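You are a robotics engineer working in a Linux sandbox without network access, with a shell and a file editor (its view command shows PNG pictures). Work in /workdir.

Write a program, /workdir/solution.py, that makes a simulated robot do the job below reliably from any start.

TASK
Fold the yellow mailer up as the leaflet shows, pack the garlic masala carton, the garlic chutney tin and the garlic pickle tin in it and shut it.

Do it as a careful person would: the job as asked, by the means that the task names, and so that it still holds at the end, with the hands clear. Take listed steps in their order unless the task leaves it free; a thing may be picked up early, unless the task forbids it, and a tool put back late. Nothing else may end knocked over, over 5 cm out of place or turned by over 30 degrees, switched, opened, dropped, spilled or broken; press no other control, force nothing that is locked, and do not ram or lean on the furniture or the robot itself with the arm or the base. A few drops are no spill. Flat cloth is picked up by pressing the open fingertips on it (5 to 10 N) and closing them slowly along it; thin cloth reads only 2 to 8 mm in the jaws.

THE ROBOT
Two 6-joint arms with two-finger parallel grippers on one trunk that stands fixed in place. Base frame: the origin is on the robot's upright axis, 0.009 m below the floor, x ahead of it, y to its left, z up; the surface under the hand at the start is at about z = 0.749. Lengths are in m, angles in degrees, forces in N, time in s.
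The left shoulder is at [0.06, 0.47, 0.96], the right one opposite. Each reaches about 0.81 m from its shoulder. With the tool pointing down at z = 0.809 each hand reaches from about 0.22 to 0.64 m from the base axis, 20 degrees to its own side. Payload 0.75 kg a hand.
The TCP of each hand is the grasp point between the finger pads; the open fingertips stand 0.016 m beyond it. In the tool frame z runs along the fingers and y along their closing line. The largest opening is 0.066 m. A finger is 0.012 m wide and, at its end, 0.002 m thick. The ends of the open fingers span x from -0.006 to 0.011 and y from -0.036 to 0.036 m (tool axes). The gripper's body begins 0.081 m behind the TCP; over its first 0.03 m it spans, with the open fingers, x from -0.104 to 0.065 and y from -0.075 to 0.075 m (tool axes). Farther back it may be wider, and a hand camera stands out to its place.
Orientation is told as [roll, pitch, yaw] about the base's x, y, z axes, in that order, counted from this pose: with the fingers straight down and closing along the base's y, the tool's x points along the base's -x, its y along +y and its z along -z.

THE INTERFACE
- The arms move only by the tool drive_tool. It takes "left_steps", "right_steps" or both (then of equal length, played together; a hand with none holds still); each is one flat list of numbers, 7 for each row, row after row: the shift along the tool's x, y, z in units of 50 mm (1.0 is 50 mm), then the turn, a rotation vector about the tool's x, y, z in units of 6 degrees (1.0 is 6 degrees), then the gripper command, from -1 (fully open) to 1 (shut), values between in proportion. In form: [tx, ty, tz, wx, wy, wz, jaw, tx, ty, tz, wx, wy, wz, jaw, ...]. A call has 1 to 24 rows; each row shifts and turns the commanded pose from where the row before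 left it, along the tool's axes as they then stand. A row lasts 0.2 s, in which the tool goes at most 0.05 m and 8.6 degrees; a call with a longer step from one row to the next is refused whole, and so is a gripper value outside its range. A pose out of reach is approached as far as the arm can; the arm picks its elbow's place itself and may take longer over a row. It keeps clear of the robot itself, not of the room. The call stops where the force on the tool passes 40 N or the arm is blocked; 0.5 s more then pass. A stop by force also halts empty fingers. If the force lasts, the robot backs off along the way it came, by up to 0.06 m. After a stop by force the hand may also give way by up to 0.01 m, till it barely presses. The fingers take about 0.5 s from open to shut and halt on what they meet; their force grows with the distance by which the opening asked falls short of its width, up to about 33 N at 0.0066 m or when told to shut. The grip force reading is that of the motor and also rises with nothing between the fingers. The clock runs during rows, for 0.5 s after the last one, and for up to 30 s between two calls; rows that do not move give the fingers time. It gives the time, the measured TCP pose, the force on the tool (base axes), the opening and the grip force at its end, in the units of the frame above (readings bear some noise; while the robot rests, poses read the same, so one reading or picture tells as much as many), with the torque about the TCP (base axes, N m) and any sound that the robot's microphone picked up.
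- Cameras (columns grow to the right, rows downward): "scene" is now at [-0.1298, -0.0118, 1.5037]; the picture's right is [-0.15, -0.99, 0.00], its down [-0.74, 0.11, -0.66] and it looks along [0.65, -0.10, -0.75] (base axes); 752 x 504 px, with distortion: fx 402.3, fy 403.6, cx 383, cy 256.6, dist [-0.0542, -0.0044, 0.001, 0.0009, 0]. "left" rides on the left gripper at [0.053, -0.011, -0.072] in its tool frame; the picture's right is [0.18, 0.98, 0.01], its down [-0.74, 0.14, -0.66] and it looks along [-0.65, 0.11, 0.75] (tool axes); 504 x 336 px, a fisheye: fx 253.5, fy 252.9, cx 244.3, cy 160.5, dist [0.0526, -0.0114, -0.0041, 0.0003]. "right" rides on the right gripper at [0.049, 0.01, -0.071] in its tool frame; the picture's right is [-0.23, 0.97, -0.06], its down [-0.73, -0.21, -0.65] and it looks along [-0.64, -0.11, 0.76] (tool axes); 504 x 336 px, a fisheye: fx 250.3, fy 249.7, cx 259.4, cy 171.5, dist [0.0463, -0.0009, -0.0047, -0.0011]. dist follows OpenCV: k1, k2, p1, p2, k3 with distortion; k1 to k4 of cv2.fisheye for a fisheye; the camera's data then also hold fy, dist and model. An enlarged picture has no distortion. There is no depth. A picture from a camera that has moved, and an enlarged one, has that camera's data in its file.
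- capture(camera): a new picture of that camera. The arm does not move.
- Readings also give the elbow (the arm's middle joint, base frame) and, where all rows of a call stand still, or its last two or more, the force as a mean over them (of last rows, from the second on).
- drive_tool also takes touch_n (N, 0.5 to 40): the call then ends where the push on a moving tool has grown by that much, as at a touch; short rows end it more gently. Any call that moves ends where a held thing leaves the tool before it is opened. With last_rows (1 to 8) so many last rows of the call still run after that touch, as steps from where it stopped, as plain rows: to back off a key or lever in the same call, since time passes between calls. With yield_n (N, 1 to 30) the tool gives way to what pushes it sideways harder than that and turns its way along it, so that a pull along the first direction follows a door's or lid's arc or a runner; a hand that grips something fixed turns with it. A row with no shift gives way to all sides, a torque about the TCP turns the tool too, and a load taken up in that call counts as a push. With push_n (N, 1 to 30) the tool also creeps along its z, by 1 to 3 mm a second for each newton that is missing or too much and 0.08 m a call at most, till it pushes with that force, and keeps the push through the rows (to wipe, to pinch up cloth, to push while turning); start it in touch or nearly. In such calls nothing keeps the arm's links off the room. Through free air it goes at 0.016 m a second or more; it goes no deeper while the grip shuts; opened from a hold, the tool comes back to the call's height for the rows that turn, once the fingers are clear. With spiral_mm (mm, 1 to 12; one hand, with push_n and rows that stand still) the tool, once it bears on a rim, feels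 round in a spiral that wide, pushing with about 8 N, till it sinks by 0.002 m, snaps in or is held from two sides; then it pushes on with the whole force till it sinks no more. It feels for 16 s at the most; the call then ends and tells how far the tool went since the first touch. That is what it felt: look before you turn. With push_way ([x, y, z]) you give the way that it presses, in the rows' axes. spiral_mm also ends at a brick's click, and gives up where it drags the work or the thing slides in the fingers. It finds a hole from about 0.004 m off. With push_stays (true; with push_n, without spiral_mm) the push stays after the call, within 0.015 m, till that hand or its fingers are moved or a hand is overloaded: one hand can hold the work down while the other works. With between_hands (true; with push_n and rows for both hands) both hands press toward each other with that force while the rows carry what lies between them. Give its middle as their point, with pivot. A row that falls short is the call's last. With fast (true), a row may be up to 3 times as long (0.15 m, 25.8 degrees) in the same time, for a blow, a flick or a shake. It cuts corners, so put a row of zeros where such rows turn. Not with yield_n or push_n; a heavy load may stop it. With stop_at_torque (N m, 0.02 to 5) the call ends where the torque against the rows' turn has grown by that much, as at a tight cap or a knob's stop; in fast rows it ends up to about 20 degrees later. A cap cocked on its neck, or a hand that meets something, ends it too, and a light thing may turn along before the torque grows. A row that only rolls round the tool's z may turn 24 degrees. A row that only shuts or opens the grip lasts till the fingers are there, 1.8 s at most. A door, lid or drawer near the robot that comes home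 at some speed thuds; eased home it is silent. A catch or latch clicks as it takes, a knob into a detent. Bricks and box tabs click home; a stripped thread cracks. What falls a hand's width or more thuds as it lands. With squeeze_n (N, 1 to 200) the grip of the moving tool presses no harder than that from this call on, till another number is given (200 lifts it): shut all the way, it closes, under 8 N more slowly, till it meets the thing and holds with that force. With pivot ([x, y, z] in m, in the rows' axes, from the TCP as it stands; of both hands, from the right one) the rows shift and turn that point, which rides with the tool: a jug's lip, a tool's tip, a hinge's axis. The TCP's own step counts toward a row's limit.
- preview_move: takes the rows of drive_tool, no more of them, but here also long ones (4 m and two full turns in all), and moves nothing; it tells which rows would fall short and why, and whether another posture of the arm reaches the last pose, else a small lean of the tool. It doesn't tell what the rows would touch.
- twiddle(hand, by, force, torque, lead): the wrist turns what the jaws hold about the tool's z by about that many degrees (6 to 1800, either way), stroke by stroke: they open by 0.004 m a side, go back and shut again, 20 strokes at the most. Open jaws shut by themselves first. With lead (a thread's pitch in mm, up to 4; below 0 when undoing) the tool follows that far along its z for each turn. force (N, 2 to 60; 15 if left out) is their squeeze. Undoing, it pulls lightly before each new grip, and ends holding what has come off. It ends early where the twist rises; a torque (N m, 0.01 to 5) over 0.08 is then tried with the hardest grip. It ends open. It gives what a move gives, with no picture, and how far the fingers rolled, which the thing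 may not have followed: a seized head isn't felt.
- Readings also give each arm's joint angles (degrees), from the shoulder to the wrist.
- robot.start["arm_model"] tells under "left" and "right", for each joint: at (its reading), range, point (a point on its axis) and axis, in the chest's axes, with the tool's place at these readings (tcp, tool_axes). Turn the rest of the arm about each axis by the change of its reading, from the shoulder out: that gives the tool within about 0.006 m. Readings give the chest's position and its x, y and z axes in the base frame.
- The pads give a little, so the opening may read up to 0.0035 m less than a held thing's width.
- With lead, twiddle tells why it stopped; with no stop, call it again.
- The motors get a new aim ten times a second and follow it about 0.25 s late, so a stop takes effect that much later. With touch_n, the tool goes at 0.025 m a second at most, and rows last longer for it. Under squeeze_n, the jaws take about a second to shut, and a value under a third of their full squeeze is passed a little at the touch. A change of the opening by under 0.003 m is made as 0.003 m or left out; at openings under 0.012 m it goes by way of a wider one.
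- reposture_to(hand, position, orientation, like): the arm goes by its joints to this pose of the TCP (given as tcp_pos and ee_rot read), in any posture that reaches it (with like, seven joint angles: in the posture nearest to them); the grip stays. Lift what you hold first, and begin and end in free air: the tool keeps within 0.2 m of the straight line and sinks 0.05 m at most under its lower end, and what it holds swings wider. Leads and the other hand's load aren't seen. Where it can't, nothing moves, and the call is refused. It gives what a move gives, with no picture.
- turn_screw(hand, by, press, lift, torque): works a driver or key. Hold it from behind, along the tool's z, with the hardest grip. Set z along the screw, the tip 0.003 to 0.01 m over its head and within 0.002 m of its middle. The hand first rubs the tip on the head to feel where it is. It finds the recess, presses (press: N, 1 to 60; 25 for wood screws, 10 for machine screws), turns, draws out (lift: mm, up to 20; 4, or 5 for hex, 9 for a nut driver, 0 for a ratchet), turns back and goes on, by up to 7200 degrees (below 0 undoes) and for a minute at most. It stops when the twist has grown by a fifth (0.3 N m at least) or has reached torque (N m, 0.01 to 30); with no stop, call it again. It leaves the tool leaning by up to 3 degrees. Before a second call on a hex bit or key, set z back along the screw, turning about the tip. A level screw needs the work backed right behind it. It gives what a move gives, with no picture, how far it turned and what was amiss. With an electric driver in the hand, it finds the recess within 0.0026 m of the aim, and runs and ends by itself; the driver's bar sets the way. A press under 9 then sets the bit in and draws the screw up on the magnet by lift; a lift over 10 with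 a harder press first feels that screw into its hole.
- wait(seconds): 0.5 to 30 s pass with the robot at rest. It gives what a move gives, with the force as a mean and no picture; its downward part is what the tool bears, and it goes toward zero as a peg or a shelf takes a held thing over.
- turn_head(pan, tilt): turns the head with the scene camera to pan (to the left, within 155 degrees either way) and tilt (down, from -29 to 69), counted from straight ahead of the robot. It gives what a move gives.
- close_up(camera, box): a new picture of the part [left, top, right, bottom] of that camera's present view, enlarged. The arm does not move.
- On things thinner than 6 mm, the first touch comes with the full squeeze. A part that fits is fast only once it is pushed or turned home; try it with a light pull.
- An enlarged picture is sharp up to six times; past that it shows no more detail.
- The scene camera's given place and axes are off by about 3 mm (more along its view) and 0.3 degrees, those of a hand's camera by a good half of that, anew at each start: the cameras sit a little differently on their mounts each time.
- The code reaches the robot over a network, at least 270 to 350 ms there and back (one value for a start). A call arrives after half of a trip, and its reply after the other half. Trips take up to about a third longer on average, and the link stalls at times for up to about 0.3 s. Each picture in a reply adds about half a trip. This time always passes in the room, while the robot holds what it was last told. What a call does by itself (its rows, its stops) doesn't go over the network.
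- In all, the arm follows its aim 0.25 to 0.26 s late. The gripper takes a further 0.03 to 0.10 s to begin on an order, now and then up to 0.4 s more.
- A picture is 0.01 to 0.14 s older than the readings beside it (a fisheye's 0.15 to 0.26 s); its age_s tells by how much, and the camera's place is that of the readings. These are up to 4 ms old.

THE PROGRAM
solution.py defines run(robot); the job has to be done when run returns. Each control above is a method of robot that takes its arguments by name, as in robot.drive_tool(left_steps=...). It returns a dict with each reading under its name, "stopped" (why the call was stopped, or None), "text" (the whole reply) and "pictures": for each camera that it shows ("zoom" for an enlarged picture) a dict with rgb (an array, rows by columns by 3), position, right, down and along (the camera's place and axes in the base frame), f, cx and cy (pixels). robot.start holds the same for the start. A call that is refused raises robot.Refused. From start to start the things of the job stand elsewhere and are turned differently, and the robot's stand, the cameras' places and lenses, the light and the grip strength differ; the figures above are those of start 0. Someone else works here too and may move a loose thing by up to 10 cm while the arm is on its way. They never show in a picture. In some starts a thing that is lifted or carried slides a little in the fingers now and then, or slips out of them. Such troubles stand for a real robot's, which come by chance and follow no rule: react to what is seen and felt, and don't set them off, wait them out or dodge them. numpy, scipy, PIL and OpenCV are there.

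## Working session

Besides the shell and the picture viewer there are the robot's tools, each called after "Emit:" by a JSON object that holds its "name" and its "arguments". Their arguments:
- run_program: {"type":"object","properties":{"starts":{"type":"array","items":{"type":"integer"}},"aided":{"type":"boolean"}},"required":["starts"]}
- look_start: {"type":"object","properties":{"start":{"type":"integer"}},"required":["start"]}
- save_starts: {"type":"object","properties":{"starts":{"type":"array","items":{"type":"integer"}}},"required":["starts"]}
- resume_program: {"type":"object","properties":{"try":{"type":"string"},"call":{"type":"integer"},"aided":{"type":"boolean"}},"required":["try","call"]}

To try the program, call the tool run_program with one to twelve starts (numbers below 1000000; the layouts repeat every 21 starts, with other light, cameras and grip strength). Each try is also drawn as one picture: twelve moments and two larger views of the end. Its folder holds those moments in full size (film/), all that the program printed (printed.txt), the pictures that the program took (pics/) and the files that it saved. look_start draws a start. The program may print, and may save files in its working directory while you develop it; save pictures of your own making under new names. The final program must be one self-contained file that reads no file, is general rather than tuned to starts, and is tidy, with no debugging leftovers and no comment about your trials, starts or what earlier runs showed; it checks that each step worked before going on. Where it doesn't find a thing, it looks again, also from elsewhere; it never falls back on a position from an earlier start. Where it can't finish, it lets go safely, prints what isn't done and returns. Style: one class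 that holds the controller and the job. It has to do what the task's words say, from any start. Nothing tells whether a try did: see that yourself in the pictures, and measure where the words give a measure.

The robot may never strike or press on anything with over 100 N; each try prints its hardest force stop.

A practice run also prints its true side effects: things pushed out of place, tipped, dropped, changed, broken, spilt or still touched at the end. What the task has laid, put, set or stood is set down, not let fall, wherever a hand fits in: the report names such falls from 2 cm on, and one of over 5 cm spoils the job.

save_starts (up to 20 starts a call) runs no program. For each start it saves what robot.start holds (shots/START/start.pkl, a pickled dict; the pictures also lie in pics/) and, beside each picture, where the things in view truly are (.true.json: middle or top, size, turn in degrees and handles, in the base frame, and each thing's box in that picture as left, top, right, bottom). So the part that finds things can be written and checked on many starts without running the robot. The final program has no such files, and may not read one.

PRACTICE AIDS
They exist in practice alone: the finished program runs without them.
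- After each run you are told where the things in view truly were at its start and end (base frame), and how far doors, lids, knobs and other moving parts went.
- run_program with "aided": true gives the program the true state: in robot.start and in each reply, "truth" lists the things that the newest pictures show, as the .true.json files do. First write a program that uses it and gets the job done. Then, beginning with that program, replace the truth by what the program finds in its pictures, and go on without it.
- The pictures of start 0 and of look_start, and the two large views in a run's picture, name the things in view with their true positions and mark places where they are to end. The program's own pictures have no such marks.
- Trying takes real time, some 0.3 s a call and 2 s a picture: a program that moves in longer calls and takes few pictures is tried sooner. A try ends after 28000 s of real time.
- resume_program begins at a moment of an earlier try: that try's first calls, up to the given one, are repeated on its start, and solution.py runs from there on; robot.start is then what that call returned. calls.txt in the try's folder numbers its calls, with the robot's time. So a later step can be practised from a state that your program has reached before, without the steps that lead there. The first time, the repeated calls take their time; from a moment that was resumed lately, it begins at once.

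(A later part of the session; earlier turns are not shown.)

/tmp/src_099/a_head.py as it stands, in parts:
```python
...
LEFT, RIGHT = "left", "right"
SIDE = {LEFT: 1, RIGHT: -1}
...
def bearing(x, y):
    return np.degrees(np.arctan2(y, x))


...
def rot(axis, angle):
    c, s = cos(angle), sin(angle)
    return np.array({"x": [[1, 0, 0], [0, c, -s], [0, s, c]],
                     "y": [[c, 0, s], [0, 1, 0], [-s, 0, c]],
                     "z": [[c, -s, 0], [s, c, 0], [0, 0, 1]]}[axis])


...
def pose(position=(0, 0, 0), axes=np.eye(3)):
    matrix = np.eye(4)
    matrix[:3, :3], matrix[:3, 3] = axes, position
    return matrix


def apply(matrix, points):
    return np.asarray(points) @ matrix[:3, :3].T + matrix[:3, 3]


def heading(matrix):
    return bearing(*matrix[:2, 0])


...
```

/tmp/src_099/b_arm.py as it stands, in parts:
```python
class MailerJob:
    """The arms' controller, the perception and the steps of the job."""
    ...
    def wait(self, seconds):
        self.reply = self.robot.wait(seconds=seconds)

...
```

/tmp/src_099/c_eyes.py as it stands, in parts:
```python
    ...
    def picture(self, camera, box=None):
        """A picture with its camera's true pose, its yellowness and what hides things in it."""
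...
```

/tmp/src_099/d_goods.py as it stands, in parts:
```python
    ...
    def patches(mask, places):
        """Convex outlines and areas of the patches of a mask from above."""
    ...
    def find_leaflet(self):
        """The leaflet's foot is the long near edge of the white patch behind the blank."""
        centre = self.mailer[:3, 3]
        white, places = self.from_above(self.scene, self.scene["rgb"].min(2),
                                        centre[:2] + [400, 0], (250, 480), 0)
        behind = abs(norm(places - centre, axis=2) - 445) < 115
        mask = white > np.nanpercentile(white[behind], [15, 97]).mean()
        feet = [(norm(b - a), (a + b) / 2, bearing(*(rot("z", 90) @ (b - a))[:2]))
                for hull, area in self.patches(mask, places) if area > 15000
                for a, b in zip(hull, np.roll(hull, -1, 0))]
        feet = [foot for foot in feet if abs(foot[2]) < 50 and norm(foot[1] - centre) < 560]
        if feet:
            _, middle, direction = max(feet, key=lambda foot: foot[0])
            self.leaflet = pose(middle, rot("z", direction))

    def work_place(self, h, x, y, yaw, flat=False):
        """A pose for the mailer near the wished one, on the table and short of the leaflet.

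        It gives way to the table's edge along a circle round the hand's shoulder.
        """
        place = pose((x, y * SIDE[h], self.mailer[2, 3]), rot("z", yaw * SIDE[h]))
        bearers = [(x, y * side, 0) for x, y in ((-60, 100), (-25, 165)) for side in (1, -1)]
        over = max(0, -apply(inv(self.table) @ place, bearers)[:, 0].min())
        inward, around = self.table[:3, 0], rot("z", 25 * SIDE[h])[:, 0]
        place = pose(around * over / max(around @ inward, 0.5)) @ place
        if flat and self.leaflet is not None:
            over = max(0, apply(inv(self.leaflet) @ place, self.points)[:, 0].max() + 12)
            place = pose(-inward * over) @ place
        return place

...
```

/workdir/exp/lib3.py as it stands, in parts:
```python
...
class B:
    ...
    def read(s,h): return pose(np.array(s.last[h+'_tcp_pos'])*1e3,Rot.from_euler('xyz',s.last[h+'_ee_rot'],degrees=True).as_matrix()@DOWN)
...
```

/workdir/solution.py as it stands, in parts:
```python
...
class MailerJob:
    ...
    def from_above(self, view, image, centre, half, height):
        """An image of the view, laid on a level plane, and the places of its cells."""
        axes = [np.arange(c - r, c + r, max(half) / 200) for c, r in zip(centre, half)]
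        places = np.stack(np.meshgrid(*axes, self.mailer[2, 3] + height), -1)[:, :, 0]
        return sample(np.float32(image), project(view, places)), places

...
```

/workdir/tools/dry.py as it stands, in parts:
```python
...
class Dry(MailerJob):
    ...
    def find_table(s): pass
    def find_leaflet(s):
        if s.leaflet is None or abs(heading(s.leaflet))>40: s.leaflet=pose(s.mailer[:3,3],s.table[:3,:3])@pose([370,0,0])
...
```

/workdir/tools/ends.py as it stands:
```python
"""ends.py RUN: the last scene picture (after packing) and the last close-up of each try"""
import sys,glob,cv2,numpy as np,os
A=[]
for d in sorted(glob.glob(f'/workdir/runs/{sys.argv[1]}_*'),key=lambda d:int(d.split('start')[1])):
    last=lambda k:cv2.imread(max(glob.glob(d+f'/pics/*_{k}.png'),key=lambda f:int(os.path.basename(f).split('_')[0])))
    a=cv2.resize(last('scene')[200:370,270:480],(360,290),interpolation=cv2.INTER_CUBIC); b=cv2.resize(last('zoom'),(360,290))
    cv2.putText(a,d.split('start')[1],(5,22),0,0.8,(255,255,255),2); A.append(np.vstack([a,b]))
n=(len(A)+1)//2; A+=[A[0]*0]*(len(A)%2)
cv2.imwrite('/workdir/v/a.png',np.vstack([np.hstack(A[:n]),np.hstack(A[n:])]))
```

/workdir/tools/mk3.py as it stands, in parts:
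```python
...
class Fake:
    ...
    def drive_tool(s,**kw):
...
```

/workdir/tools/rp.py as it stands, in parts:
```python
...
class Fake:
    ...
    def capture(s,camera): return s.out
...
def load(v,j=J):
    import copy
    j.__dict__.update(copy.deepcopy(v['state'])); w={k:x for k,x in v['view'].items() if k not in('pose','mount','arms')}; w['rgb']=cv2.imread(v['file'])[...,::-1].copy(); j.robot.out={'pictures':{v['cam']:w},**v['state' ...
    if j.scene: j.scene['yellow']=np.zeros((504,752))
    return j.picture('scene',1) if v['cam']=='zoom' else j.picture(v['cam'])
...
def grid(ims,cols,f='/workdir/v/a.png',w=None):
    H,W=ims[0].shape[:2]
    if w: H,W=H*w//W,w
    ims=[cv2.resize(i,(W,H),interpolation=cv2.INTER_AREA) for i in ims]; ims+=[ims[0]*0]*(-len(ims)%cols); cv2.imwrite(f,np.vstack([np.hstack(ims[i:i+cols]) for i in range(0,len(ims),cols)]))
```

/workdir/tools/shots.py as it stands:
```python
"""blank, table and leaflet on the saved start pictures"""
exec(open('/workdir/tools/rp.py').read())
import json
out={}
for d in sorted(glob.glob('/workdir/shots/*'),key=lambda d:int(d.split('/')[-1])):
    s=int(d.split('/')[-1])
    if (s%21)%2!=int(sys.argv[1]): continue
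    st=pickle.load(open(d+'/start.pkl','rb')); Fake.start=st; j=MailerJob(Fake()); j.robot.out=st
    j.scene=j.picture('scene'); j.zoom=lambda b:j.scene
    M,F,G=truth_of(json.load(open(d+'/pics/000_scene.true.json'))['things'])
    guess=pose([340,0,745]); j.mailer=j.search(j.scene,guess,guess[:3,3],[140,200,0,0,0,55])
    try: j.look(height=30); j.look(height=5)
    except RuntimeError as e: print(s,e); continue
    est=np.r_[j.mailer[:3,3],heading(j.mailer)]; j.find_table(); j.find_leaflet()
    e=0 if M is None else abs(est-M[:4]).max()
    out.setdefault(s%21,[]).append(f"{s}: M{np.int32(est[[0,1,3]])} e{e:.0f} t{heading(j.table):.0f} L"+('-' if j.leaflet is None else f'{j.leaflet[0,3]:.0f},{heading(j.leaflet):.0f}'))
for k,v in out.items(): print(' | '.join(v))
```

```bash
cd /workdir && export OMP_NUM_THREADS=1 && cat > tools/first.py <<'E'
"""first scene picture of each run: cache with the true mailer pose; replay table and leaflet"""
exec(open('/workdir/tools/rp.py').read())
import json
LAY=pickle.load(open('/workdir/tools/layouts.pkl','rb'))
def firsts():
    seen={}
    for d in sorted(glob.glob('/workdir/runs/*_start*'))[::-1]:
        r,s=map(int,re.findall(r'(\d+)_start(\d+)',d)[0]); F=sorted(glob.glob(d+'/pics/00[3-9]_scene.png'))
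        if r>=60 and F and s not in seen: seen[s]=F[0]
    return dict(sorted(seen.items(),key=lambda k:(k[0]%21,k[0])))
def job(s,f):
    j=MailerJob(Fake()); w=json.load(open(f[:-3]+'json')); w['rgb']=cv2.imread(f)[...,::-1].copy(); j.robot.out={'pictures':{'scene':w}}
    j.scene=j.picture('scene'); j.mailer=LAY[s%21]['mailer'].copy() if s%21<20 else pose((304,-19,734),rot('z',-5)); return j
if __name__=='__main__':
    out={}
    for s,f in firsts().items():
        j=job(s,f); j.find_table(); j.find_leaflet()
        out.setdefault(s%21,[]).append(f"{s}: t{heading(j.table):.0f} L"+('-' if j.leaflet is None else f'{j.leaflet[0,3]:.0f},{j.leaflet[1,3]:.0f},{heading(j.leaflet):.0f}'))
    for k,v in out.items(): print(' | '.join(v))
E
python tools/first.py
```

```text
21: t-9 L771,-162,-19 | 42: t-9 L791,-124,-19 | 63: t-7 L756,-196,-18 | 84: t-9 L801,-84,-18 | 105: t-9 L765,-200,-19 | 1029: t-9 L818,-22,-19
22: t3 L703,-259,6 | 43: t3 L681,-135,6 | 64: t5 L694,-201,6 | 85: t3 L693,-204,6 | 106: t3 L699,-155,6
23: t5 L655,62,13 | 44: t5 L689,-49,14 | 65: t5 L672,32,14 | 86: t5 L653,38,14 | 107: t5 L673,-5,13
24: t-3 L675,-6,-16 | 45: t-3 L678,28,-15 | 66: t-3 L672,6,-16 | 87: t-3 L776,-313,46 | 108: t-3 L688,33,-15
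25: t9 L638,182,1 | 46: t9 L637,253,1 | 67: t9 L646,286,-0 | 88: t9 L640,120,1 | 109: t9 L642,196,1
26: t-31 L671,-213,-38 | 47: t-31 L643,-247,-37 | 68: t-29 L667,-207,-37 | 89: t-31 L699,-177,-37 | 110: t-31 L644,-255,-37
27: t13 L673,171,21 | 48: t11 L627,252,20 | 69: t11 L661,200,20 | 90: t13 L653,219,21 | 111: t13 L651,215,21
28: t19 L703,38,17 | 49: t19 L722,-64,17 | 70: t19 L658,160,17 | 91: t17 L720,-48,16 | 112: t17 L674,110,17
29: t37 L691,185,27 | 50: t37 L664,245,27 | 71: t37 L656,257,27 | 92: t37 L656,244,26
30: t17 L632,280,9 | 51: t17 L640,235,9 | 72: t19 L652,183,10 | 93: t17 L646,253,9
31: t7 L639,99,8 | 52: t7 L639,117,8 | 73: t9 L634,126,8 | 94: t7 L635,129,8
32: t11 L700,210,-4 | 74: t9 L691,74,-4 | 95: t11 L711,208,-4
33: t7 L655,-60,-6 | 54: t5 L654,-64,-6 | 75: t5 L682,109,-7 | 96: t5 L662,-62,-6
34: t17 L591,253,16 | 76: t17 L588,269,16 | 97: t17 L592,274,16 | 118: t17 L585,253,15
35: t3 L642,68,8 | 77: t3 L631,81,8 | 98: t3 L619,197,8 | 119: t3 L633,69,9 | 1022: t3 L617,153,9
36: t1 L708,44,-2 | 78: t1 L710,-49,-1 | 99: t1 L717,135,-2
37: t13 L622,207,7 | 79: t15 L628,237,8 | 100: t15 L626,224,8
38: t15 L628,3,-7 | 80: t15 L623,3,-7 | 101: t15 L630,-23,-7 | 1025: t15 L644,73,-7
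39: t13 L666,37,12 | 81: t13 L672,34,13 | 102: t13 L668,36,13
40: t-1 L713,81,-5 | 82: t-1 L710,105,-5 | 103: t-1 L732,196,-5 | 1048: t-1 L703,73,-5 | 1090: t-1 L696,27,-5
20: t11 L622,139,22 | 104: t11 L700,-49,22
```

```bash
cd /workdir && export OMP_NUM_THREADS=1 && cat > /tmp/f1.py <<'E'
__name__='x'; exec(open('/workdir/tools/first.py').read())
F=firsts(); ims=[]; r=np.random.default_rng(0)
for s in (108,87):
    j=job(s,F[s]); M=j.mailer
    for k in range(8):
        j.mailer=pose(r.normal(size=3)*4)@M; j.leaflet=None; j.find_leaflet(); print(s,j.leaflet[:2,3],round(heading(j.leaflet)),end='; ')
    print(); j.mailer=M; centre=M[:3,3]
    white,places=j.from_above(j.scene,j.scene['rgb'].min(2),centre[:2]+[400,0],(250,480),0)
    behind=abs(norm(places-centre,axis=2)-445)<115; P=np.nanpercentile(white[behind],[15,97]); print(P); mask=white>P.mean()
    ims+=[np.uint8(np.dstack([np.nan_to_num(a).T[::-1,::-1]]*3)) for a in(white,mask*255)]
grid(ims,2,w=500)
E
python /tmp/f1.py
```

```text
108 [673.4 -12.3] -15; 108 [685.3  26.9] -15; 108 [693.7  40. ] -15; 108 [695.4  58.9] -15; 108 [696.   40.1] -15; 108 [696.3  56.8] -15; 108 [700.9  76.4] -15; 108 [ 783.9 -314.5] 47; 
[ 43.5 188.7]
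87 [ 778.5 -312.6] 47; 87 [ 774.8 -313.6] 46; 87 [676.   10.2] -16; 87 [ 773.4 -312.1] 46; 87 [ 771.  -312.3] 46; 87 [ 767.6 -314.4] 46; 87 [ 774.2 -311.1] 47; 87 [ 765.2 -308.4] 47; 
[ 29.7 159.3]
```

View /workdir/v/a.png

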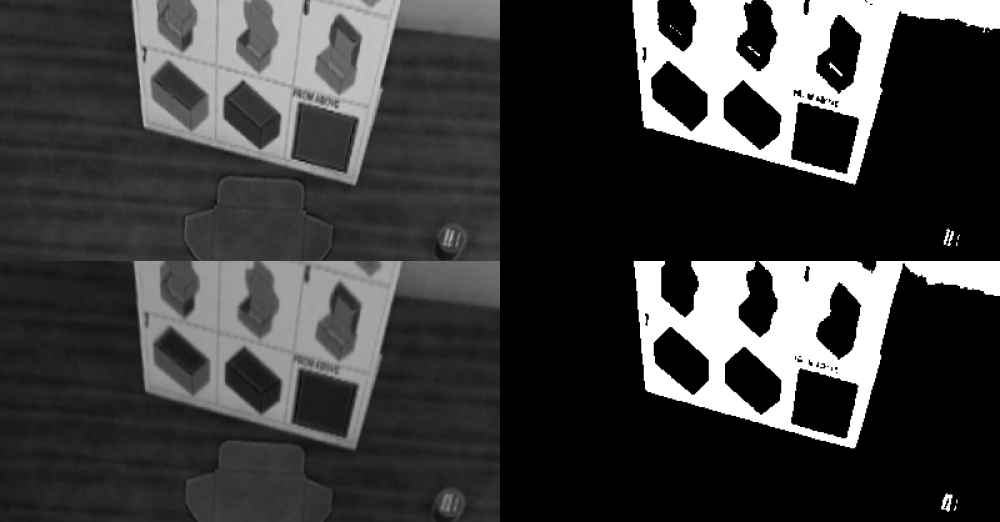

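```bash
cd /workdir && export OMP_NUM_THREADS=1 && cat > /tmp/f2.py <<'E'
__name__='x'; exec(open('/workdir/tools/first.py').read())
F=firsts(); j=job(108,F[108]); j.find_table(); j.leaflet=pose((783.9,-314.5,741),rot('z',47)); print('goal with wrong leaflet',j.work_place(LEFT,340,20,5,True)[:3,3])
E
python /tmp/f2.py; python - <<'E'
p='/workdir/src/d_goods.py'
s=open(p).read()
def sub(a,b):
    global s
    assert s.count(a)==1,a
    s=s.replace(a,b)
sub('''        """The leaflet's foot is the long near edge of the white patch behind the blank."""
''','''        """The leaflet's foot is the near edge behind the blank along which most white lies."""
''')
sub("""        feet = [(norm(b - a), (a + b) / 2, bearing(*(rot("z", 90) @ (b - a))[:2]))
                for hull, area in self.patches(mask, places) if area > 15000
                for a, b in zip(hull, np.roll(hull, -1, 0))]
        feet = [foot for foot in feet if abs(foot[2]) < 50 and norm(foot[1] - centre) < 560]
        if feet:
            _, middle, direction = max(feet, key=lambda foot: foot[0])
            self.leaflet = pose(middle, rot("z", direction))
""","""        edges = [pose(a, rot("z", bearing(*(b - a)[:2]) + 90))
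                 for hull, area in self.patches(mask, places) if area > 15000
                 for a, b in zip(hull, np.roll(hull, -1, 0))]
        most = 0
        for edge in edges:
            x, y, _ = apply(inv(edge), places[mask & (norm(places - centre, axis=2) < 560)]).T
            along = y[abs(x) < 8]
            if abs(heading(edge)) < 50 and len(along) > most:
                self.leaflet, most = edge @ pose((0, np.median(along), 0)), len(along)
""")
sub("""            over = max(0, apply(inv(self.leaflet) @ place, self.points)[:, 0].max() + 12)
            place = pose(-inward * over) @ place
""","""            over = apply(inv(self.leaflet) @ place, self.points)[:, 0].max() + 12
            place = pose(-inward * np.clip(over, 0, 70)) @ place
""")
open(p,'w').write(s)
E
python tools/first.py; cat > /tmp/f3.py <<'E'
__name__='x'; exec(open('/workdir/tools/first.py').read())
done=set()
for s,f in firsts().items():
    if s%21 in done: continue
    done.add(s%21); j=job(s,f); j.find_table(); j.find_leaflet(); print(s%21,[round(norm((j.work_place(h,340,20,5,True)-j.work_place(h,340,20,5))[:3,3])) for h in SIDE],end='; ')
E
python /tmp/f3.py
```

```text
goal with wrong leaflet [117.2  31.7 741. ]
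21: t-9 L784,-125,-19 | 42: t-9 L792,-119,-19 | 63: t-7 L780,-122,-18 | 84: t-9 L787,-127,-18 | 105: t-9 L794,-117,-19 | 1029: t-9 L782,-127,-19
22: t3 L697,-210,6 | 43: t3 L687,-196,6 | 64: t5 L694,-203,6 | 85: t3 L694,-213,6 | 106: t3 L704,-204,6
23: t5 L667,14,13 | 44: t5 L673,15,14 | 65: t5 L676,17,14 | 86: t5 L659,10,14 | 107: t5 L667,20,13
24: t-3 L686,32,-16 | 45: t-3 L678,29,-15 | 66: t-3 L680,37,-16 | 87: t-3 L680,28,-16 | 108: t-3 L687,26,-15
25: t9 L638,225,1 | 46: t9 L638,210,1 | 67: t9 L646,237,0 | 88: t9 L638,250,0 | 109: t9 L642,221,1
26: t-31 L676,-206,-38 | 47: t-31 L670,-210,-37 | 68: t-29 L668,-205,-37 | 89: t-31 L675,-209,-37 | 110: t-31 L674,-216,-37
27: t13 L655,219,21 | 48: t11 L640,216,20 | 69: t11 L655,216,20 | 90: t13 L653,217,21 | 111: t13 L651,215,21
28: t19 L698,54,17 | 49: t19 L686,54,17 | 70: t19 L695,43,17 | 91: t17 L689,55,16 | 112: t17 L691,51,17
29: t37 L664,237,27 | 50: t37 L662,250,27 | 71: t37 L660,249,27 | 92: t37 L658,239,26
30: t17 L636,256,9 | 51: t17 L636,262,9 | 72: t19 L638,267,10 | 93: t17 L645,259,9
31: t7 L634,140,8 | 52: t7 L638,124,8 | 73: t9 L633,131,8 | 94: t7 L636,122,8
32: t11 L694,121,-4 | 74: t9 L694,116,-4 | 95: t11 L705,123,-4
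33: t7 L662,4,-6 | 54: t5 L660,-6,-6 | 75: t5 L669,6,-7 | 96: t5 L670,2,-6
34: t17 L594,243,16 | 76: t17 L595,245,16 | 97: t17 L601,242,16 | 118: t17 L588,240,15
35: t3 L637,98,8 | 77: t3 L627,110,8 | 98: t3 L633,103,8 | 119: t3 L628,108,9 | 1022: t3 L624,101,9
36: t1 L708,53,-2 | 78: t1 L712,39,-1 | 99: t1 L714,46,-2
37: t13 L632,126,7 | 79: t15 L644,122,8 | 100: t15 L640,126,8
38: t15 L629,7,-7 | 80: t15 L625,19,-7 | 101: t15 L635,17,-7 | 1025: t15 L637,19,-7
39: t13 L670,20,12 | 81: t13 L677,14,13 | 102: t13 L672,15,13
40: t-1 L715,106,-5 | 82: t-1 L712,122,-5 | 103: t-1 L726,127,-5 | 1048: t-1 L706,110,-5 | 1090: t-1 L704,123,-5
20: t11 L664,33,22 | 104: t11 L670,25,22
0 [0, 0]; 1 [0, 0]; 2 [2, 0]; 3 [0, 0]; 4 [15, 15]; 5 [0, 0]; 6 [0, 0]; 7 [0, 0]; 8 [0, 0]; 9 [0, 0]; 10 [8, 6]; 11 [0, 0]; 12 [0, 0]; 13 [14, 0]; 14 [10, 7]; 15 [0, 0]; 16 [11, 10]; 17 [31, 31]; 18 [0, 0]; 19 [0, 0]; 20 [12, 0]; 
```

```bash
cd /workdir && export OMP_NUM_THREADS=1 && sed -i 's/np.clip(over, 0, 70)/np.clip(over, 0, 50)/' src/d_goods.py; (python tools/shots.py 0 > /tmp/o1 & python tools/shots.py 1 > /tmp/o2; wait); cat /tmp/o1 /tmp/o2 | sed -E 's/M\[[^]]*\] //g'; python tools/ends.py 099
```

```text
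0: e4 t-9 L752,-19 | 1008: e3 t-7 L757,-18 | 1029: e2 t-9 L764,-18 | 1050: e13 t-9 L779,-19 | 1071: e12 t-9 L756,-18
2: e8 t5 L663,14 | 1010: e13 t5 L661,13 | 1031: e5 t5 L669,13 | 1052: e5 t5 L661,13 | 1073: e5 t5 L661,14
4: e4 t9 L646,0 | 1012: e8 t9 L639,0 | 1033: e7 t9 L635,0 | 1054: e6 t9 L638,0 | 1075: e9 t9 L631,0
6: e8 t13 L649,20 | 1014: e8 t11 L640,19 | 1035: e9 t13 L682,23 | 1056: e7 t13 L647,20 | 1077: e9 t11 L622,18
8: e7 t37 L- | 1016: e4 t37 L656,27 | 1037: e13 t37 L626,18 | 1058: e9 t37 L627,29 | 1079: e5 t37 L653,26
10: e8 t7 L635,7 | 1018: e5 t7 L641,8 | 1039: e8 t7 L638,0 | 1060: e7 t7 L633,7 | 1081: e7 t7 L634,7
12: e8 t5 L642,-9 | 1020: e6 t5 L638,-8 | 1041: e9 t5 L646,-7 | 1062: e8 t5 L644,-9 | 1083: e5 t5 L649,-7
14: e6 t3 L621,7 | 1022: e5 t3 L620,7 | 1043: e11 t3 L615,7 | 1064: e8 t3 L635,8 | 1085: e7 t3 L614,6
16: e9 t13 L636,8 | 1024: e15 t13 L639,7 | 1045: e6 t13 L642,8 | 1066: e10 t15 L643,7 | 1087: e2 t15 L640,8
18: e8 t13 L687,12 | 1026: e8 t13 L679,11 | 1047: e10 t13 L653,9 | 1068: e5 t13 L693,12 | 1089: e8 t13 L668,12
1: e11 t5 L690,7 | 1009: e11 t5 L687,7 | 1030: e5 t3 L682,6 | 1051: e7 t5 L688,6 | 1072: e10 t3 L676,6
3: e6 t-3 L655,-16 | 1011: e4 t-3 L658,-16 | 1032: e10 t-3 L660,-15 | 1053: e5 t-5 L646,-16 | 1074: e10 t-3 L682,-17
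5: e9 t-31 L675,-37 | 1013: e8 t-31 L655,-37 | 1034: e14 t-31 L672,-37 | 1055: e9 t-31 L631,-37 | 1076: e7 t-31 L667,-37
7: e10 t19 L675,17 | 1015: e7 t19 L670,16 | 1036: e6 t19 L685,17 | 1057: e4 t19 L670,17 | 1078: e11 t19 L684,17
9: e7 t17 L633,8 | 1017: e5 t17 L632,9 | 1038: e1 t17 L636,9 | 1059: e5 t17 L634,9 | 1080: e6 t17 L633,9
11: e9 t9 L685,-6 | 1019: e8 t9 L683,-4 | 1040: e5 t9 L695,-7 | 1061: e10 t9 L679,-8 | 1082: e13 t9 L696,-8
13: e5 t17 L609,17 | 1021: e9 t17 L610,17 | 1042: e7 t17 L611,18 | 1063: e6 t17 L615,18 | 1084: e11 t17 L602,16
15: e13 t1 L685,-3 | 1023: e8 t1 L691,-3 | 1044: e6 t1 L694,-3 | 1065: e11 t1 L692,-1 | 1086: e7 t1 L691,-2
17: e4 t15 L615,-7 | 1025: e7 t15 L619,-7 | 1046: e12 t15 L627,-7 | 1067: e7 t15 L629,-6 | 1088: e8 t15 L620,-7
19: e11 t-1 L695,-4 | 1027: e6 t-1 L709,-5 | 1048: e10 t-1 L688,-6 | 1069: e7 t-1 L703,-6 | 1090: e10 t-1 L689,-5
```

View /workdir/v/a.png

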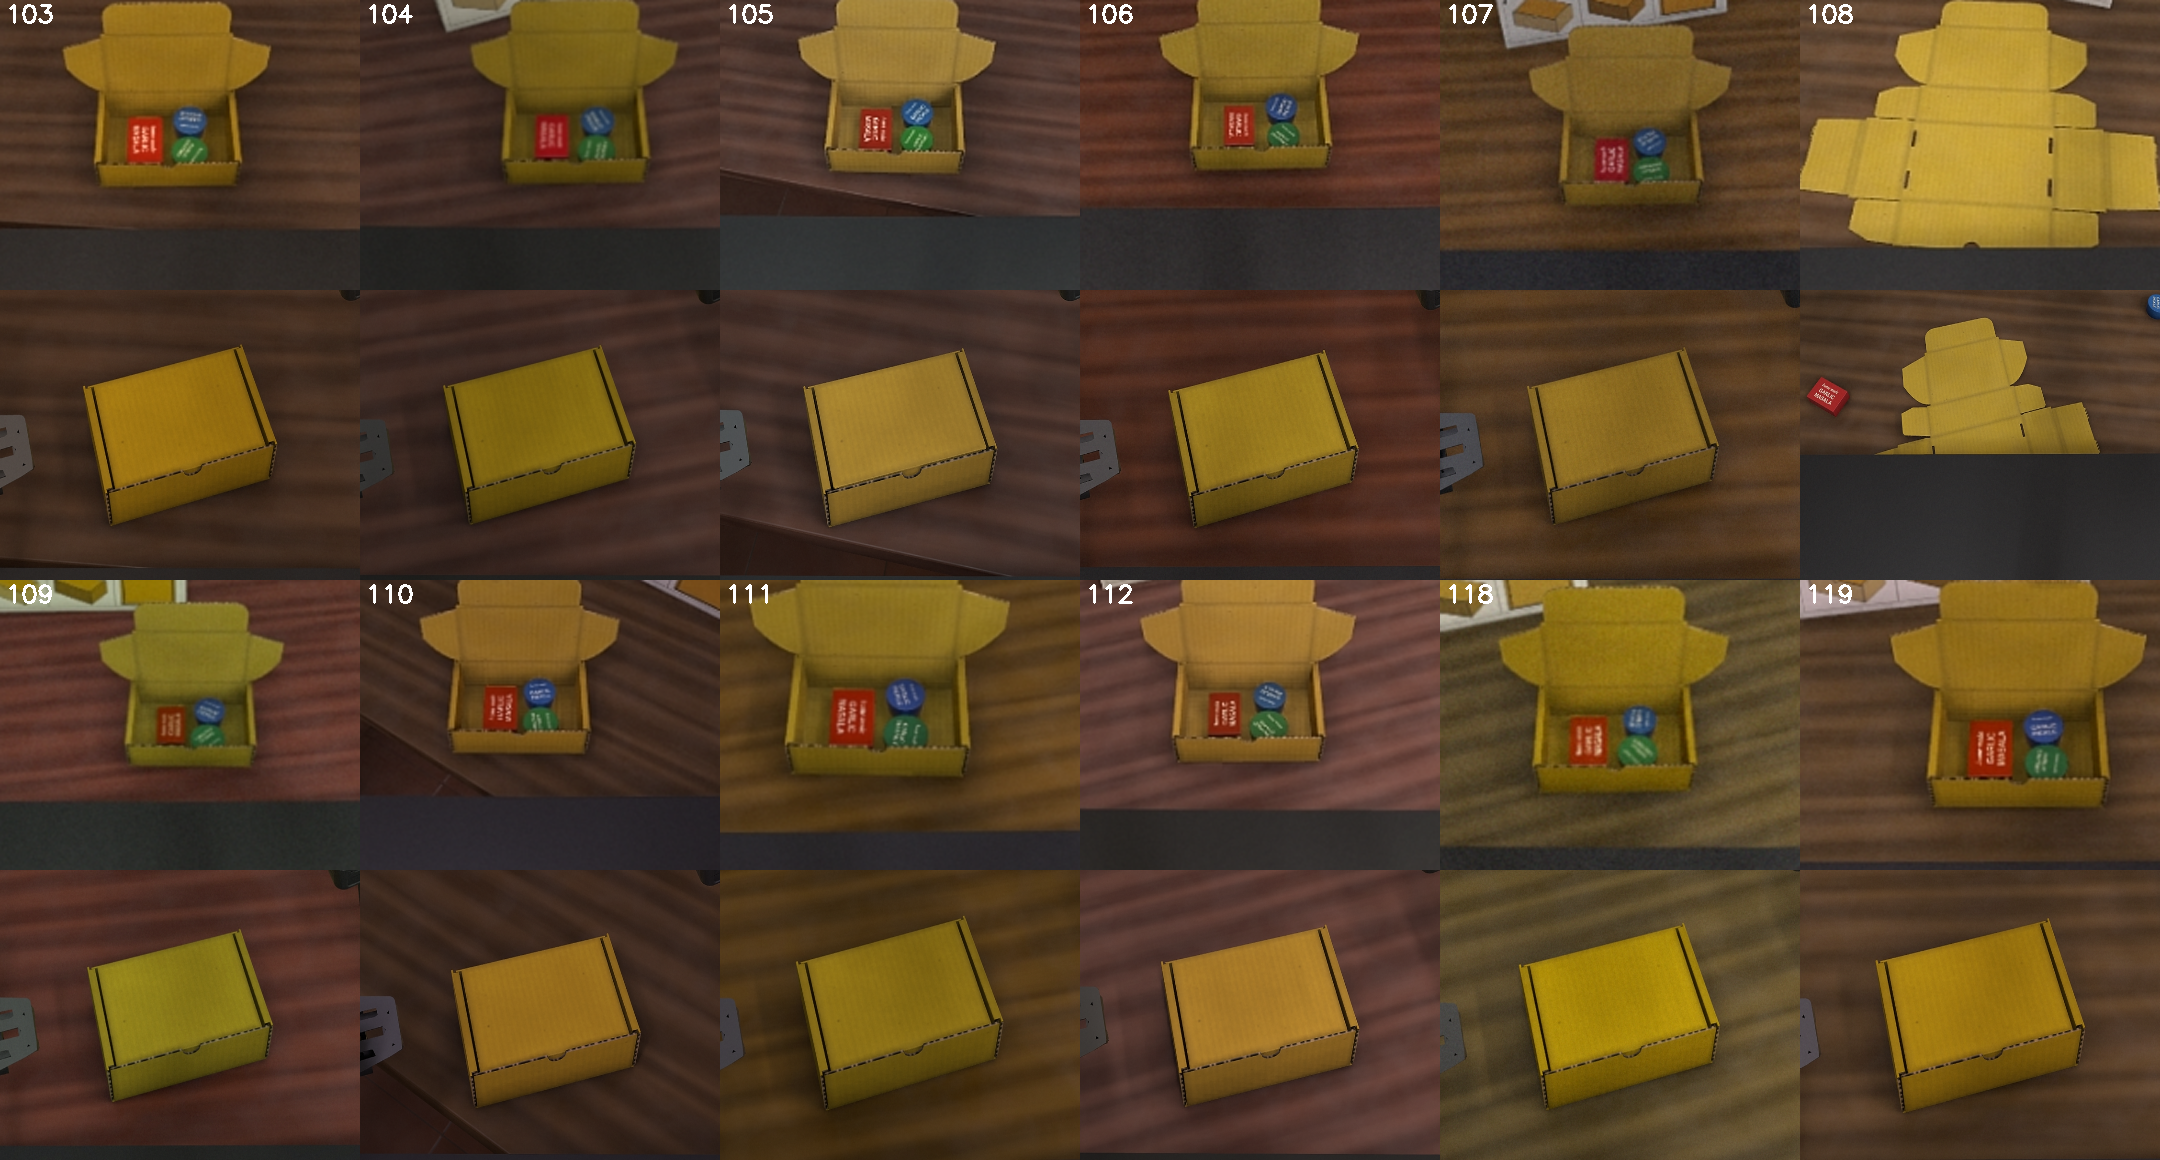

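```bash
cd /workdir && tail -24 runs/099_start105/calls.txt | tr '\n' ';'; cat > solution.py <<'E'
def run(robot):
    def show(tag):
        r=robot.capture(camera="scene"); print(tag,r.get("clock"),[(t["name"][14:],t["now"]) for t in r["truth"] if t["name"].endswith(("lid","flap","front wall","back wall","wing"))])
    show("pressed")
    robot.drive_tool(right_steps=[0,0,-0.1,0,0,0,-0.8]*2+[0,0,-0.5,0,0,0,-0.8]*3)
    show("left")
    for t in (5,10,15,30,30,30):
        robot.wait(seconds=t); show(t)
E
```

```text
573 1445.9 s drive_tool;574 1448.9 s drive_tool;575 1464.8 s wait;576 1465.2 s close_up;577 1466.9 s close_up;578 1468.0 s close_up;579 1469.7 s close_up;580 1470.8 s close_up;581 1473.2 s reposture_to;582 1478.1 s drive_tool;583 1478.5 s capture;584 1479.9 s drive_tool;585 1481.6 s drive_tool;586 1484.2 s drive_tool;587 1486.4 s drive_tool;588 1487.7 s drive_tool;589 1489.5 s drive_tool;590 1491.2 s drive_tool;591 1493.1 s drive_tool;592 1495.4 s drive_tool;593 1496.6 s drive_tool;594 1498.3 s drive_tool;595 1499.3 s reposture_to;596 1502.2 s drive_tool;
```

```bash
cd /workdir && sed -n 560,575p runs/099_start105/calls.txt | tr '\n' ';'
```

```text
560 1381.2 s drive_tool;561 1382.2 s drive_tool;562 1386.9 s drive_tool;563 1388.6 s drive_tool;564 1390.4 s drive_tool;565 1392.9 s drive_tool;566 1398.6 s drive_tool;567 1401.2 s drive_tool;568 1404.3 s drive_tool;569 1407.1 s drive_tool;570 1410.2 s drive_tool;571 1412.9 s drive_tool;572 1443.8 s wait;573 1445.9 s drive_tool;574 1448.9 s drive_tool;575 1464.8 s wait;
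```

Emit:
{"name": "resume_program", "arguments": {"try": "099_start105", "call": 572, "aided": true}}

```text
start 105: the program ran to its end; ended at 1576 s after 15 calls; force stops 0; side effects: none; picture: runs/100_start105/film.png
truly, at the start (base frame, m): yellow mailer middle [0.385, -0.125, 0.751], turned -104.0 degrees; garlic masala carton middle [0.431, -0.356, 0.758], turned 136.0 degrees; yellow mailer inside top [0.388, -0.126, 0.752], turned -104.0 degrees; garlic chutney tin middle [0.655, 0.153, 0.759], turned -22.0 degrees; garlic pickle tin middle [0.251, -0.498, 0.761], turned -156.0 degrees; yellow mailer left front ear middle [0.326, 0.017, 0.751], turned to -0.0 degrees (shut 90.0, open 0.0); yellow mailer left outer wall middle [0.417, 0.001, 0.751], turned to 0.0 degrees (shut 90.0, open 0.0); yellow mailer left wall top middle [0.425, 0.035, 0.751], turned to 0.0 degrees (shut 90.0, open 0.0); yellow mailer left inner wall middle [0.434, 0.068, 0.751], turned to 0.0 degrees (shut 90.0, open 0.0); yellow mailer front wall middle [0.295, -0.102, 0.751], turned to 0.0 degrees (shut 90.0, open 0.0); yellow mailer left back ear middle [0.504, -0.029, 0.751], turned to 0.0 degrees (shut 90.0, open 0.0); yellow mailer right inner wall middle [0.335, -0.318, 0.751], turned to 0.0 degrees (shut 90.0, open 0.0); yellow mailer right wall top middle [0.344, -0.284, 0.751], turned to 0.0 degrees (shut 90.0, open 0.0); yellow mailer right back ear middle [0.443, -0.266, 0.751], turned to 0.0 degrees (shut 90.0, open 0.0); yellow mailer right outer wall middle [0.352, -0.251, 0.751], turned to 0.0 degrees (shut 90.0, open 0.0); yellow mailer back wall middle [0.475, -0.148, 0.751], turned to -0.0 degrees (shut 90.0, open 0.0)
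truly, at the end (base frame, m): yellow mailer middle [0.349, -0.011, 0.751], turned -75.0 degrees; garlic masala carton middle [0.343, 0.021, 0.761], turned -164.0 degrees; yellow mailer inside top [0.353, -0.01, 0.752], turned -75.0 degrees; garlic chutney tin middle [0.339, -0.048, 0.762], turned -13.0 degrees; yellow mailer right wall top middle [0.373, -0.104, 0.814], turned to 89.8 degrees (shut 90.0, open 0.0); yellow mailer lid middle [0.349, -0.011, 0.811], turned to 91.2 degrees (shut 90.0, open 0.0); yellow mailer right lid wing middle [0.371, -0.096, 0.788], turned to 89.3 degrees (shut 90.0, open 0.0); yellow mailer right front ear middle [0.339, -0.112, 0.781], turned to 89.5 degrees (shut 90.0, open 0.0); yellow mailer right inner wall middle [0.372, -0.1, 0.783], turned to 89.6 degrees (shut 90.0, open 0.0); yellow mailer front wall middle [0.289, -0.027, 0.782], turned to 89.4 degrees (shut 90.0, open 0.0); yellow mailer tuck flap middle [0.292, -0.026, 0.781], turned to 88.4 degrees (shut 90.0, open 0.0); yellow mailer right outer wall middle [0.374, -0.107, 0.782], turned to 89.6 degrees (shut 90.0, open 0.0); yellow mailer right back ear middle [0.405, -0.095, 0.78], turned to 89.6 degrees (shut 90.0, open 0.0); yellow mailer back wall middle [0.408, 0.004, 0.782], turned to 91.0 degrees (shut 90.0, open 0.0); yellow mailer left wall top middle [0.325, 0.081, 0.814], turned to 89.2 degrees (shut 90.0, open 0.0); yellow mailer left lid wing middle [0.327, 0.073, 0.788], turned to 89.1 degrees (shut 90.0, open 0.0)
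truly, parts that move: yellow mailer left front ear turns from 90 (shut) to 0 (open) degrees: -0 at the start, -23.1 to 135.5 on the way, 89.5 at the end; yellow mailer left outer wall turns from 90 (shut) to 0 (open) degrees: 0 at the start, -2.1 to 90.4 on the way, 89.6 at the end; yellow mailer left wall top turns from 90 (shut) to 0 (open) degrees: 0 at the start, 0 to 99.1 on the way, 89.2 at the end; yellow mailer left inner wall turns from 90 (shut) to 0 (open) degrees: 0 at the start, -0.3 to 104.6 on the way, 90.2 at the end; yellow mailer front wall turns from 90 (shut) to 0 (open) degrees: 0 at the start, 0 to 144.8 on the way, 89.4 at the end; yellow mailer left back ear turns from 90 (shut) to 0 (open) degrees: 0 at the start, -8.1 to 134 on the way, 89.5 at the end; yellow mailer right inner wall turns from 90 (shut) to 0 (open) degrees: 0 at the start, 0 to 102 on the way, 89.6 at the end; yellow mailer right wall top turns from 90 (shut) to 0 (open) degrees: 0 at the start, 0 to 98 on the way, 89.8 at the end
pressed None [('lid', 91.5), ('tuck flap', 88.1), ('front wall', 89.4), ('right lid wing', 89.3), ('back wall', 90.7), ('left lid wing', 89.1)]
left None [('lid', 91.2), ('right lid wing', 89.3), ('front wall', 89.4), ('tuck flap', 88.4), ('back wall', 91.0)]
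5 None [('lid', 91.2), ('right lid wing', 89.3), ('front wall', 89.4), ('tuck flap', 88.4), ('back wall', 91.0)]
10 None [('lid', 91.2), ('right lid wing', 89.3), ('front wall', 89.4), ('tuck flap', 88.4), ('back wall', 91.0)]
15 None [('lid', 91.2), ('right lid wing', 89.3), ('front wall', 89.4), ('tuck flap', 88.4), ('back wall', 91.0)]
30 None [('lid', 91.2), ('right lid wing', 89.3), ('front wall', 89.4), ('tuck flap', 88.4), ('back wall', 91.0)]
30 None [('lid', 91.2), ('right lid wing', 89.3), ('front wall', 89.4), ('tuck flap', 88.4), ('back wall', 91.0)]
30 None [('lid', 91.2), ('right lid wing', 89.3), ('front wall', 89.4), ('tuck flap', 88.4), ('back wall', 91.0)]
```

```bash
cd /workdir && cat > solution.py <<'E'
def run(robot):
    def show(tag):
        r=robot.capture(camera="scene"); print(tag,[(t["name"][14:],t.get("now",t["centre"])) for t in r["truth"] if t["name"].endswith(("lid","flap","mailer"))])
    show("now")
    for t in (15,30,30,30):
        robot.wait(seconds=t); show(t)
E
python - <<'E'
import cv2,glob,numpy as np
a=cv2.imread(sorted(glob.glob('/workdir/runs/100_start105/pics/*scene.png'))[-8]); print(sorted(glob.glob('/workdir/runs/100_start105/pics/*.png')))
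b=cv2.imread(sorted(glob.glob('/workdir/runs/100_start105/pics/*scene.png'))[-1])
c=cv2.imread(sorted(glob.glob('/workdir/runs/099_start105/pics/*right.png'))[-1])
f=lambda i:cv2.resize(i[210:322,320:488],(504,336),interpolation=cv2.INTER_CUBIC)
cv2.imwrite('/workdir/v/a.png',np.hstack([f(a),f(b),c]))
E
```

```text
['/workdir/runs/100_start105/pics/636_scene.png', '/workdir/runs/100_start105/pics/638_scene.png', '/workdir/runs/100_start105/pics/640_scene.png', '/workdir/runs/100_start105/pics/642_scene.png', '/workdir/runs/100_start105/pics/644_scene.png', '/workdir/runs/100_start105/pics/646_scene.png', '/workdir/runs/100_start105/pics/648_scene.png', '/workdir/runs/100_start105/pics/650_scene.png']
```

View /workdir/v/a.png

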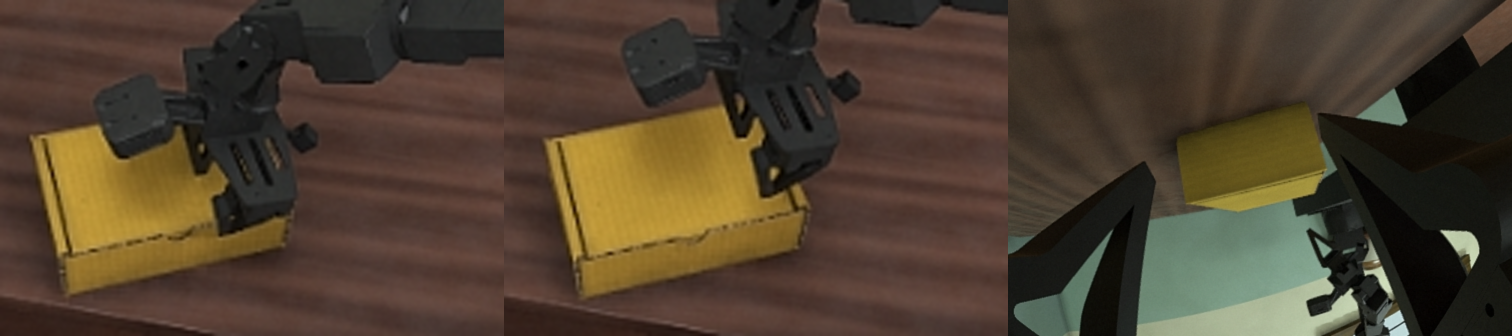

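Emit:
{"name": "resume_program", "arguments": {"try": "099_start105", "call": 574, "aided": true}}

```text
start 105: the program ran to its end; ended at 1561 s after 9 calls; force stops 0; side effects: none; picture: runs/101_start105/film.png
truly, at the start (base frame, m): yellow mailer middle [0.385, -0.125, 0.751], turned -104.0 degrees; garlic masala carton middle [0.431, -0.356, 0.758], turned 136.0 degrees; yellow mailer inside top [0.388, -0.126, 0.752], turned -104.0 degrees; garlic chutney tin middle [0.655, 0.153, 0.759], turned -22.0 degrees; garlic pickle tin middle [0.251, -0.498, 0.761], turned -156.0 degrees; yellow mailer left front ear middle [0.326, 0.017, 0.751], turned to -0.0 degrees (shut 90.0, open 0.0); yellow mailer left outer wall middle [0.417, 0.001, 0.751], turned to 0.0 degrees (shut 90.0, open 0.0); yellow mailer left wall top middle [0.425, 0.035, 0.751], turned to 0.0 degrees (shut 90.0, open 0.0); yellow mailer left inner wall middle [0.434, 0.068, 0.751], turned to 0.0 degrees (shut 90.0, open 0.0); yellow mailer front wall middle [0.295, -0.102, 0.751], turned to 0.0 degrees (shut 90.0, open 0.0); yellow mailer left back ear middle [0.504, -0.029, 0.751], turned to 0.0 degrees (shut 90.0, open 0.0); yellow mailer right inner wall middle [0.335, -0.318, 0.751], turned to 0.0 degrees (shut 90.0, open 0.0); yellow mailer right wall top middle [0.344, -0.284, 0.751], turned to 0.0 degrees (shut 90.0, open 0.0); yellow mailer right back ear middle [0.443, -0.266, 0.751], turned to 0.0 degrees (shut 90.0, open 0.0); yellow mailer right outer wall middle [0.352, -0.251, 0.751], turned to 0.0 degrees (shut 90.0, open 0.0); yellow mailer back wall middle [0.475, -0.148, 0.751], turned to -0.0 degrees (shut 90.0, open 0.0)
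truly, at the end (base frame, m): yellow mailer middle [0.351, -0.002, 0.751], turned -75.0 degrees; yellow mailer right wall top middle [0.375, -0.095, 0.814], turned to 89.8 degrees (shut 90.0, open 0.0); yellow mailer left wall top middle [0.328, 0.09, 0.814], turned to 89.2 degrees (shut 90.0, open 0.0); yellow mailer left outer wall middle [0.327, 0.093, 0.782], turned to 89.6 degrees (shut 90.0, open 0.0); yellow mailer right outer wall middle [0.376, -0.098, 0.782], turned to 89.6 degrees (shut 90.0, open 0.0); yellow mailer right lid wing middle [0.373, -0.087, 0.791], turned to 89.3 degrees (shut 90.0, open 0.0); yellow mailer left lid wing middle [0.329, 0.082, 0.791], turned to 89.0 degrees (shut 90.0, open 0.0); yellow mailer right inner wall middle [0.374, -0.091, 0.783], turned to 89.6 degrees (shut 90.0, open 0.0); yellow mailer left inner wall middle [0.328, 0.086, 0.783], turned to 90.2 degrees (shut 90.0, open 0.0); yellow mailer lid middle [0.352, -0.002, 0.814], turned to 88.8 degrees (shut 90.0, open 0.0); yellow mailer tuck flap middle [0.294, -0.017, 0.786], turned to 90.8 degrees (shut 90.0, open 0.0); yellow mailer front wall middle [0.292, -0.018, 0.782], turned to 89.4 degrees (shut 90.0, open 0.0); yellow mailer back wall middle [0.41, 0.013, 0.782], turned to 90.8 degrees (shut 90.0, open 0.0)
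truly, parts that move: yellow mailer left front ear turns from 90 (shut) to 0 (open) degrees: -0 at the start, -0 to 89.5 on the way, 89.5 at the end; yellow mailer left outer wall turns from 90 (shut) to 0 (open) degrees: 0 at the start, 0 to 89.6 on the way, 89.6 at the end; yellow mailer left wall top turns from 90 (shut) to 0 (open) degrees: 0 at the start, 0 to 89.2 on the way, 89.2 at the end; yellow mailer left inner wall turns from 90 (shut) to 0 (open) degrees: 0 at the start, 0 to 90.2 on the way, 90.2 at the end; yellow mailer front wall turns from 90 (shut) to 0 (open) degrees: 0 at the start, 0 to 89.4 on the way, 89.4 at the end; yellow mailer left back ear turns from 90 (shut) to 0 (open) degrees: 0 at the start, 0 to 0 on the way, 0 at the end; yellow mailer right inner wall turns from 90 (shut) to 0 (open) degrees: 0 at the start, 0 to 89.6 on the way, 89.6 at the end; yellow mailer right wall top turns from 90 (shut) to 0 (open) degrees: 0 at the start, 0 to 89.8 on the way, 89.8 at the end
now [('', [0.351, -0.002, 0.751]), ('lid', 88.8), ('tuck flap', 90.8)]
15 [('', [0.351, -0.002, 0.751]), ('lid', 88.8), ('tuck flap', 90.8)]
30 [('', [0.351, -0.002, 0.751]), ('lid', 88.8), ('tuck flap', 90.8)]
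30 [('', [0.351, -0.002, 0.751]), ('lid', 88.8), ('tuck flap', 90.8)]
30 [('', [0.351, -0.002, 0.751]), ('lid', 88.8), ('tuck flap', 90.8)]
```

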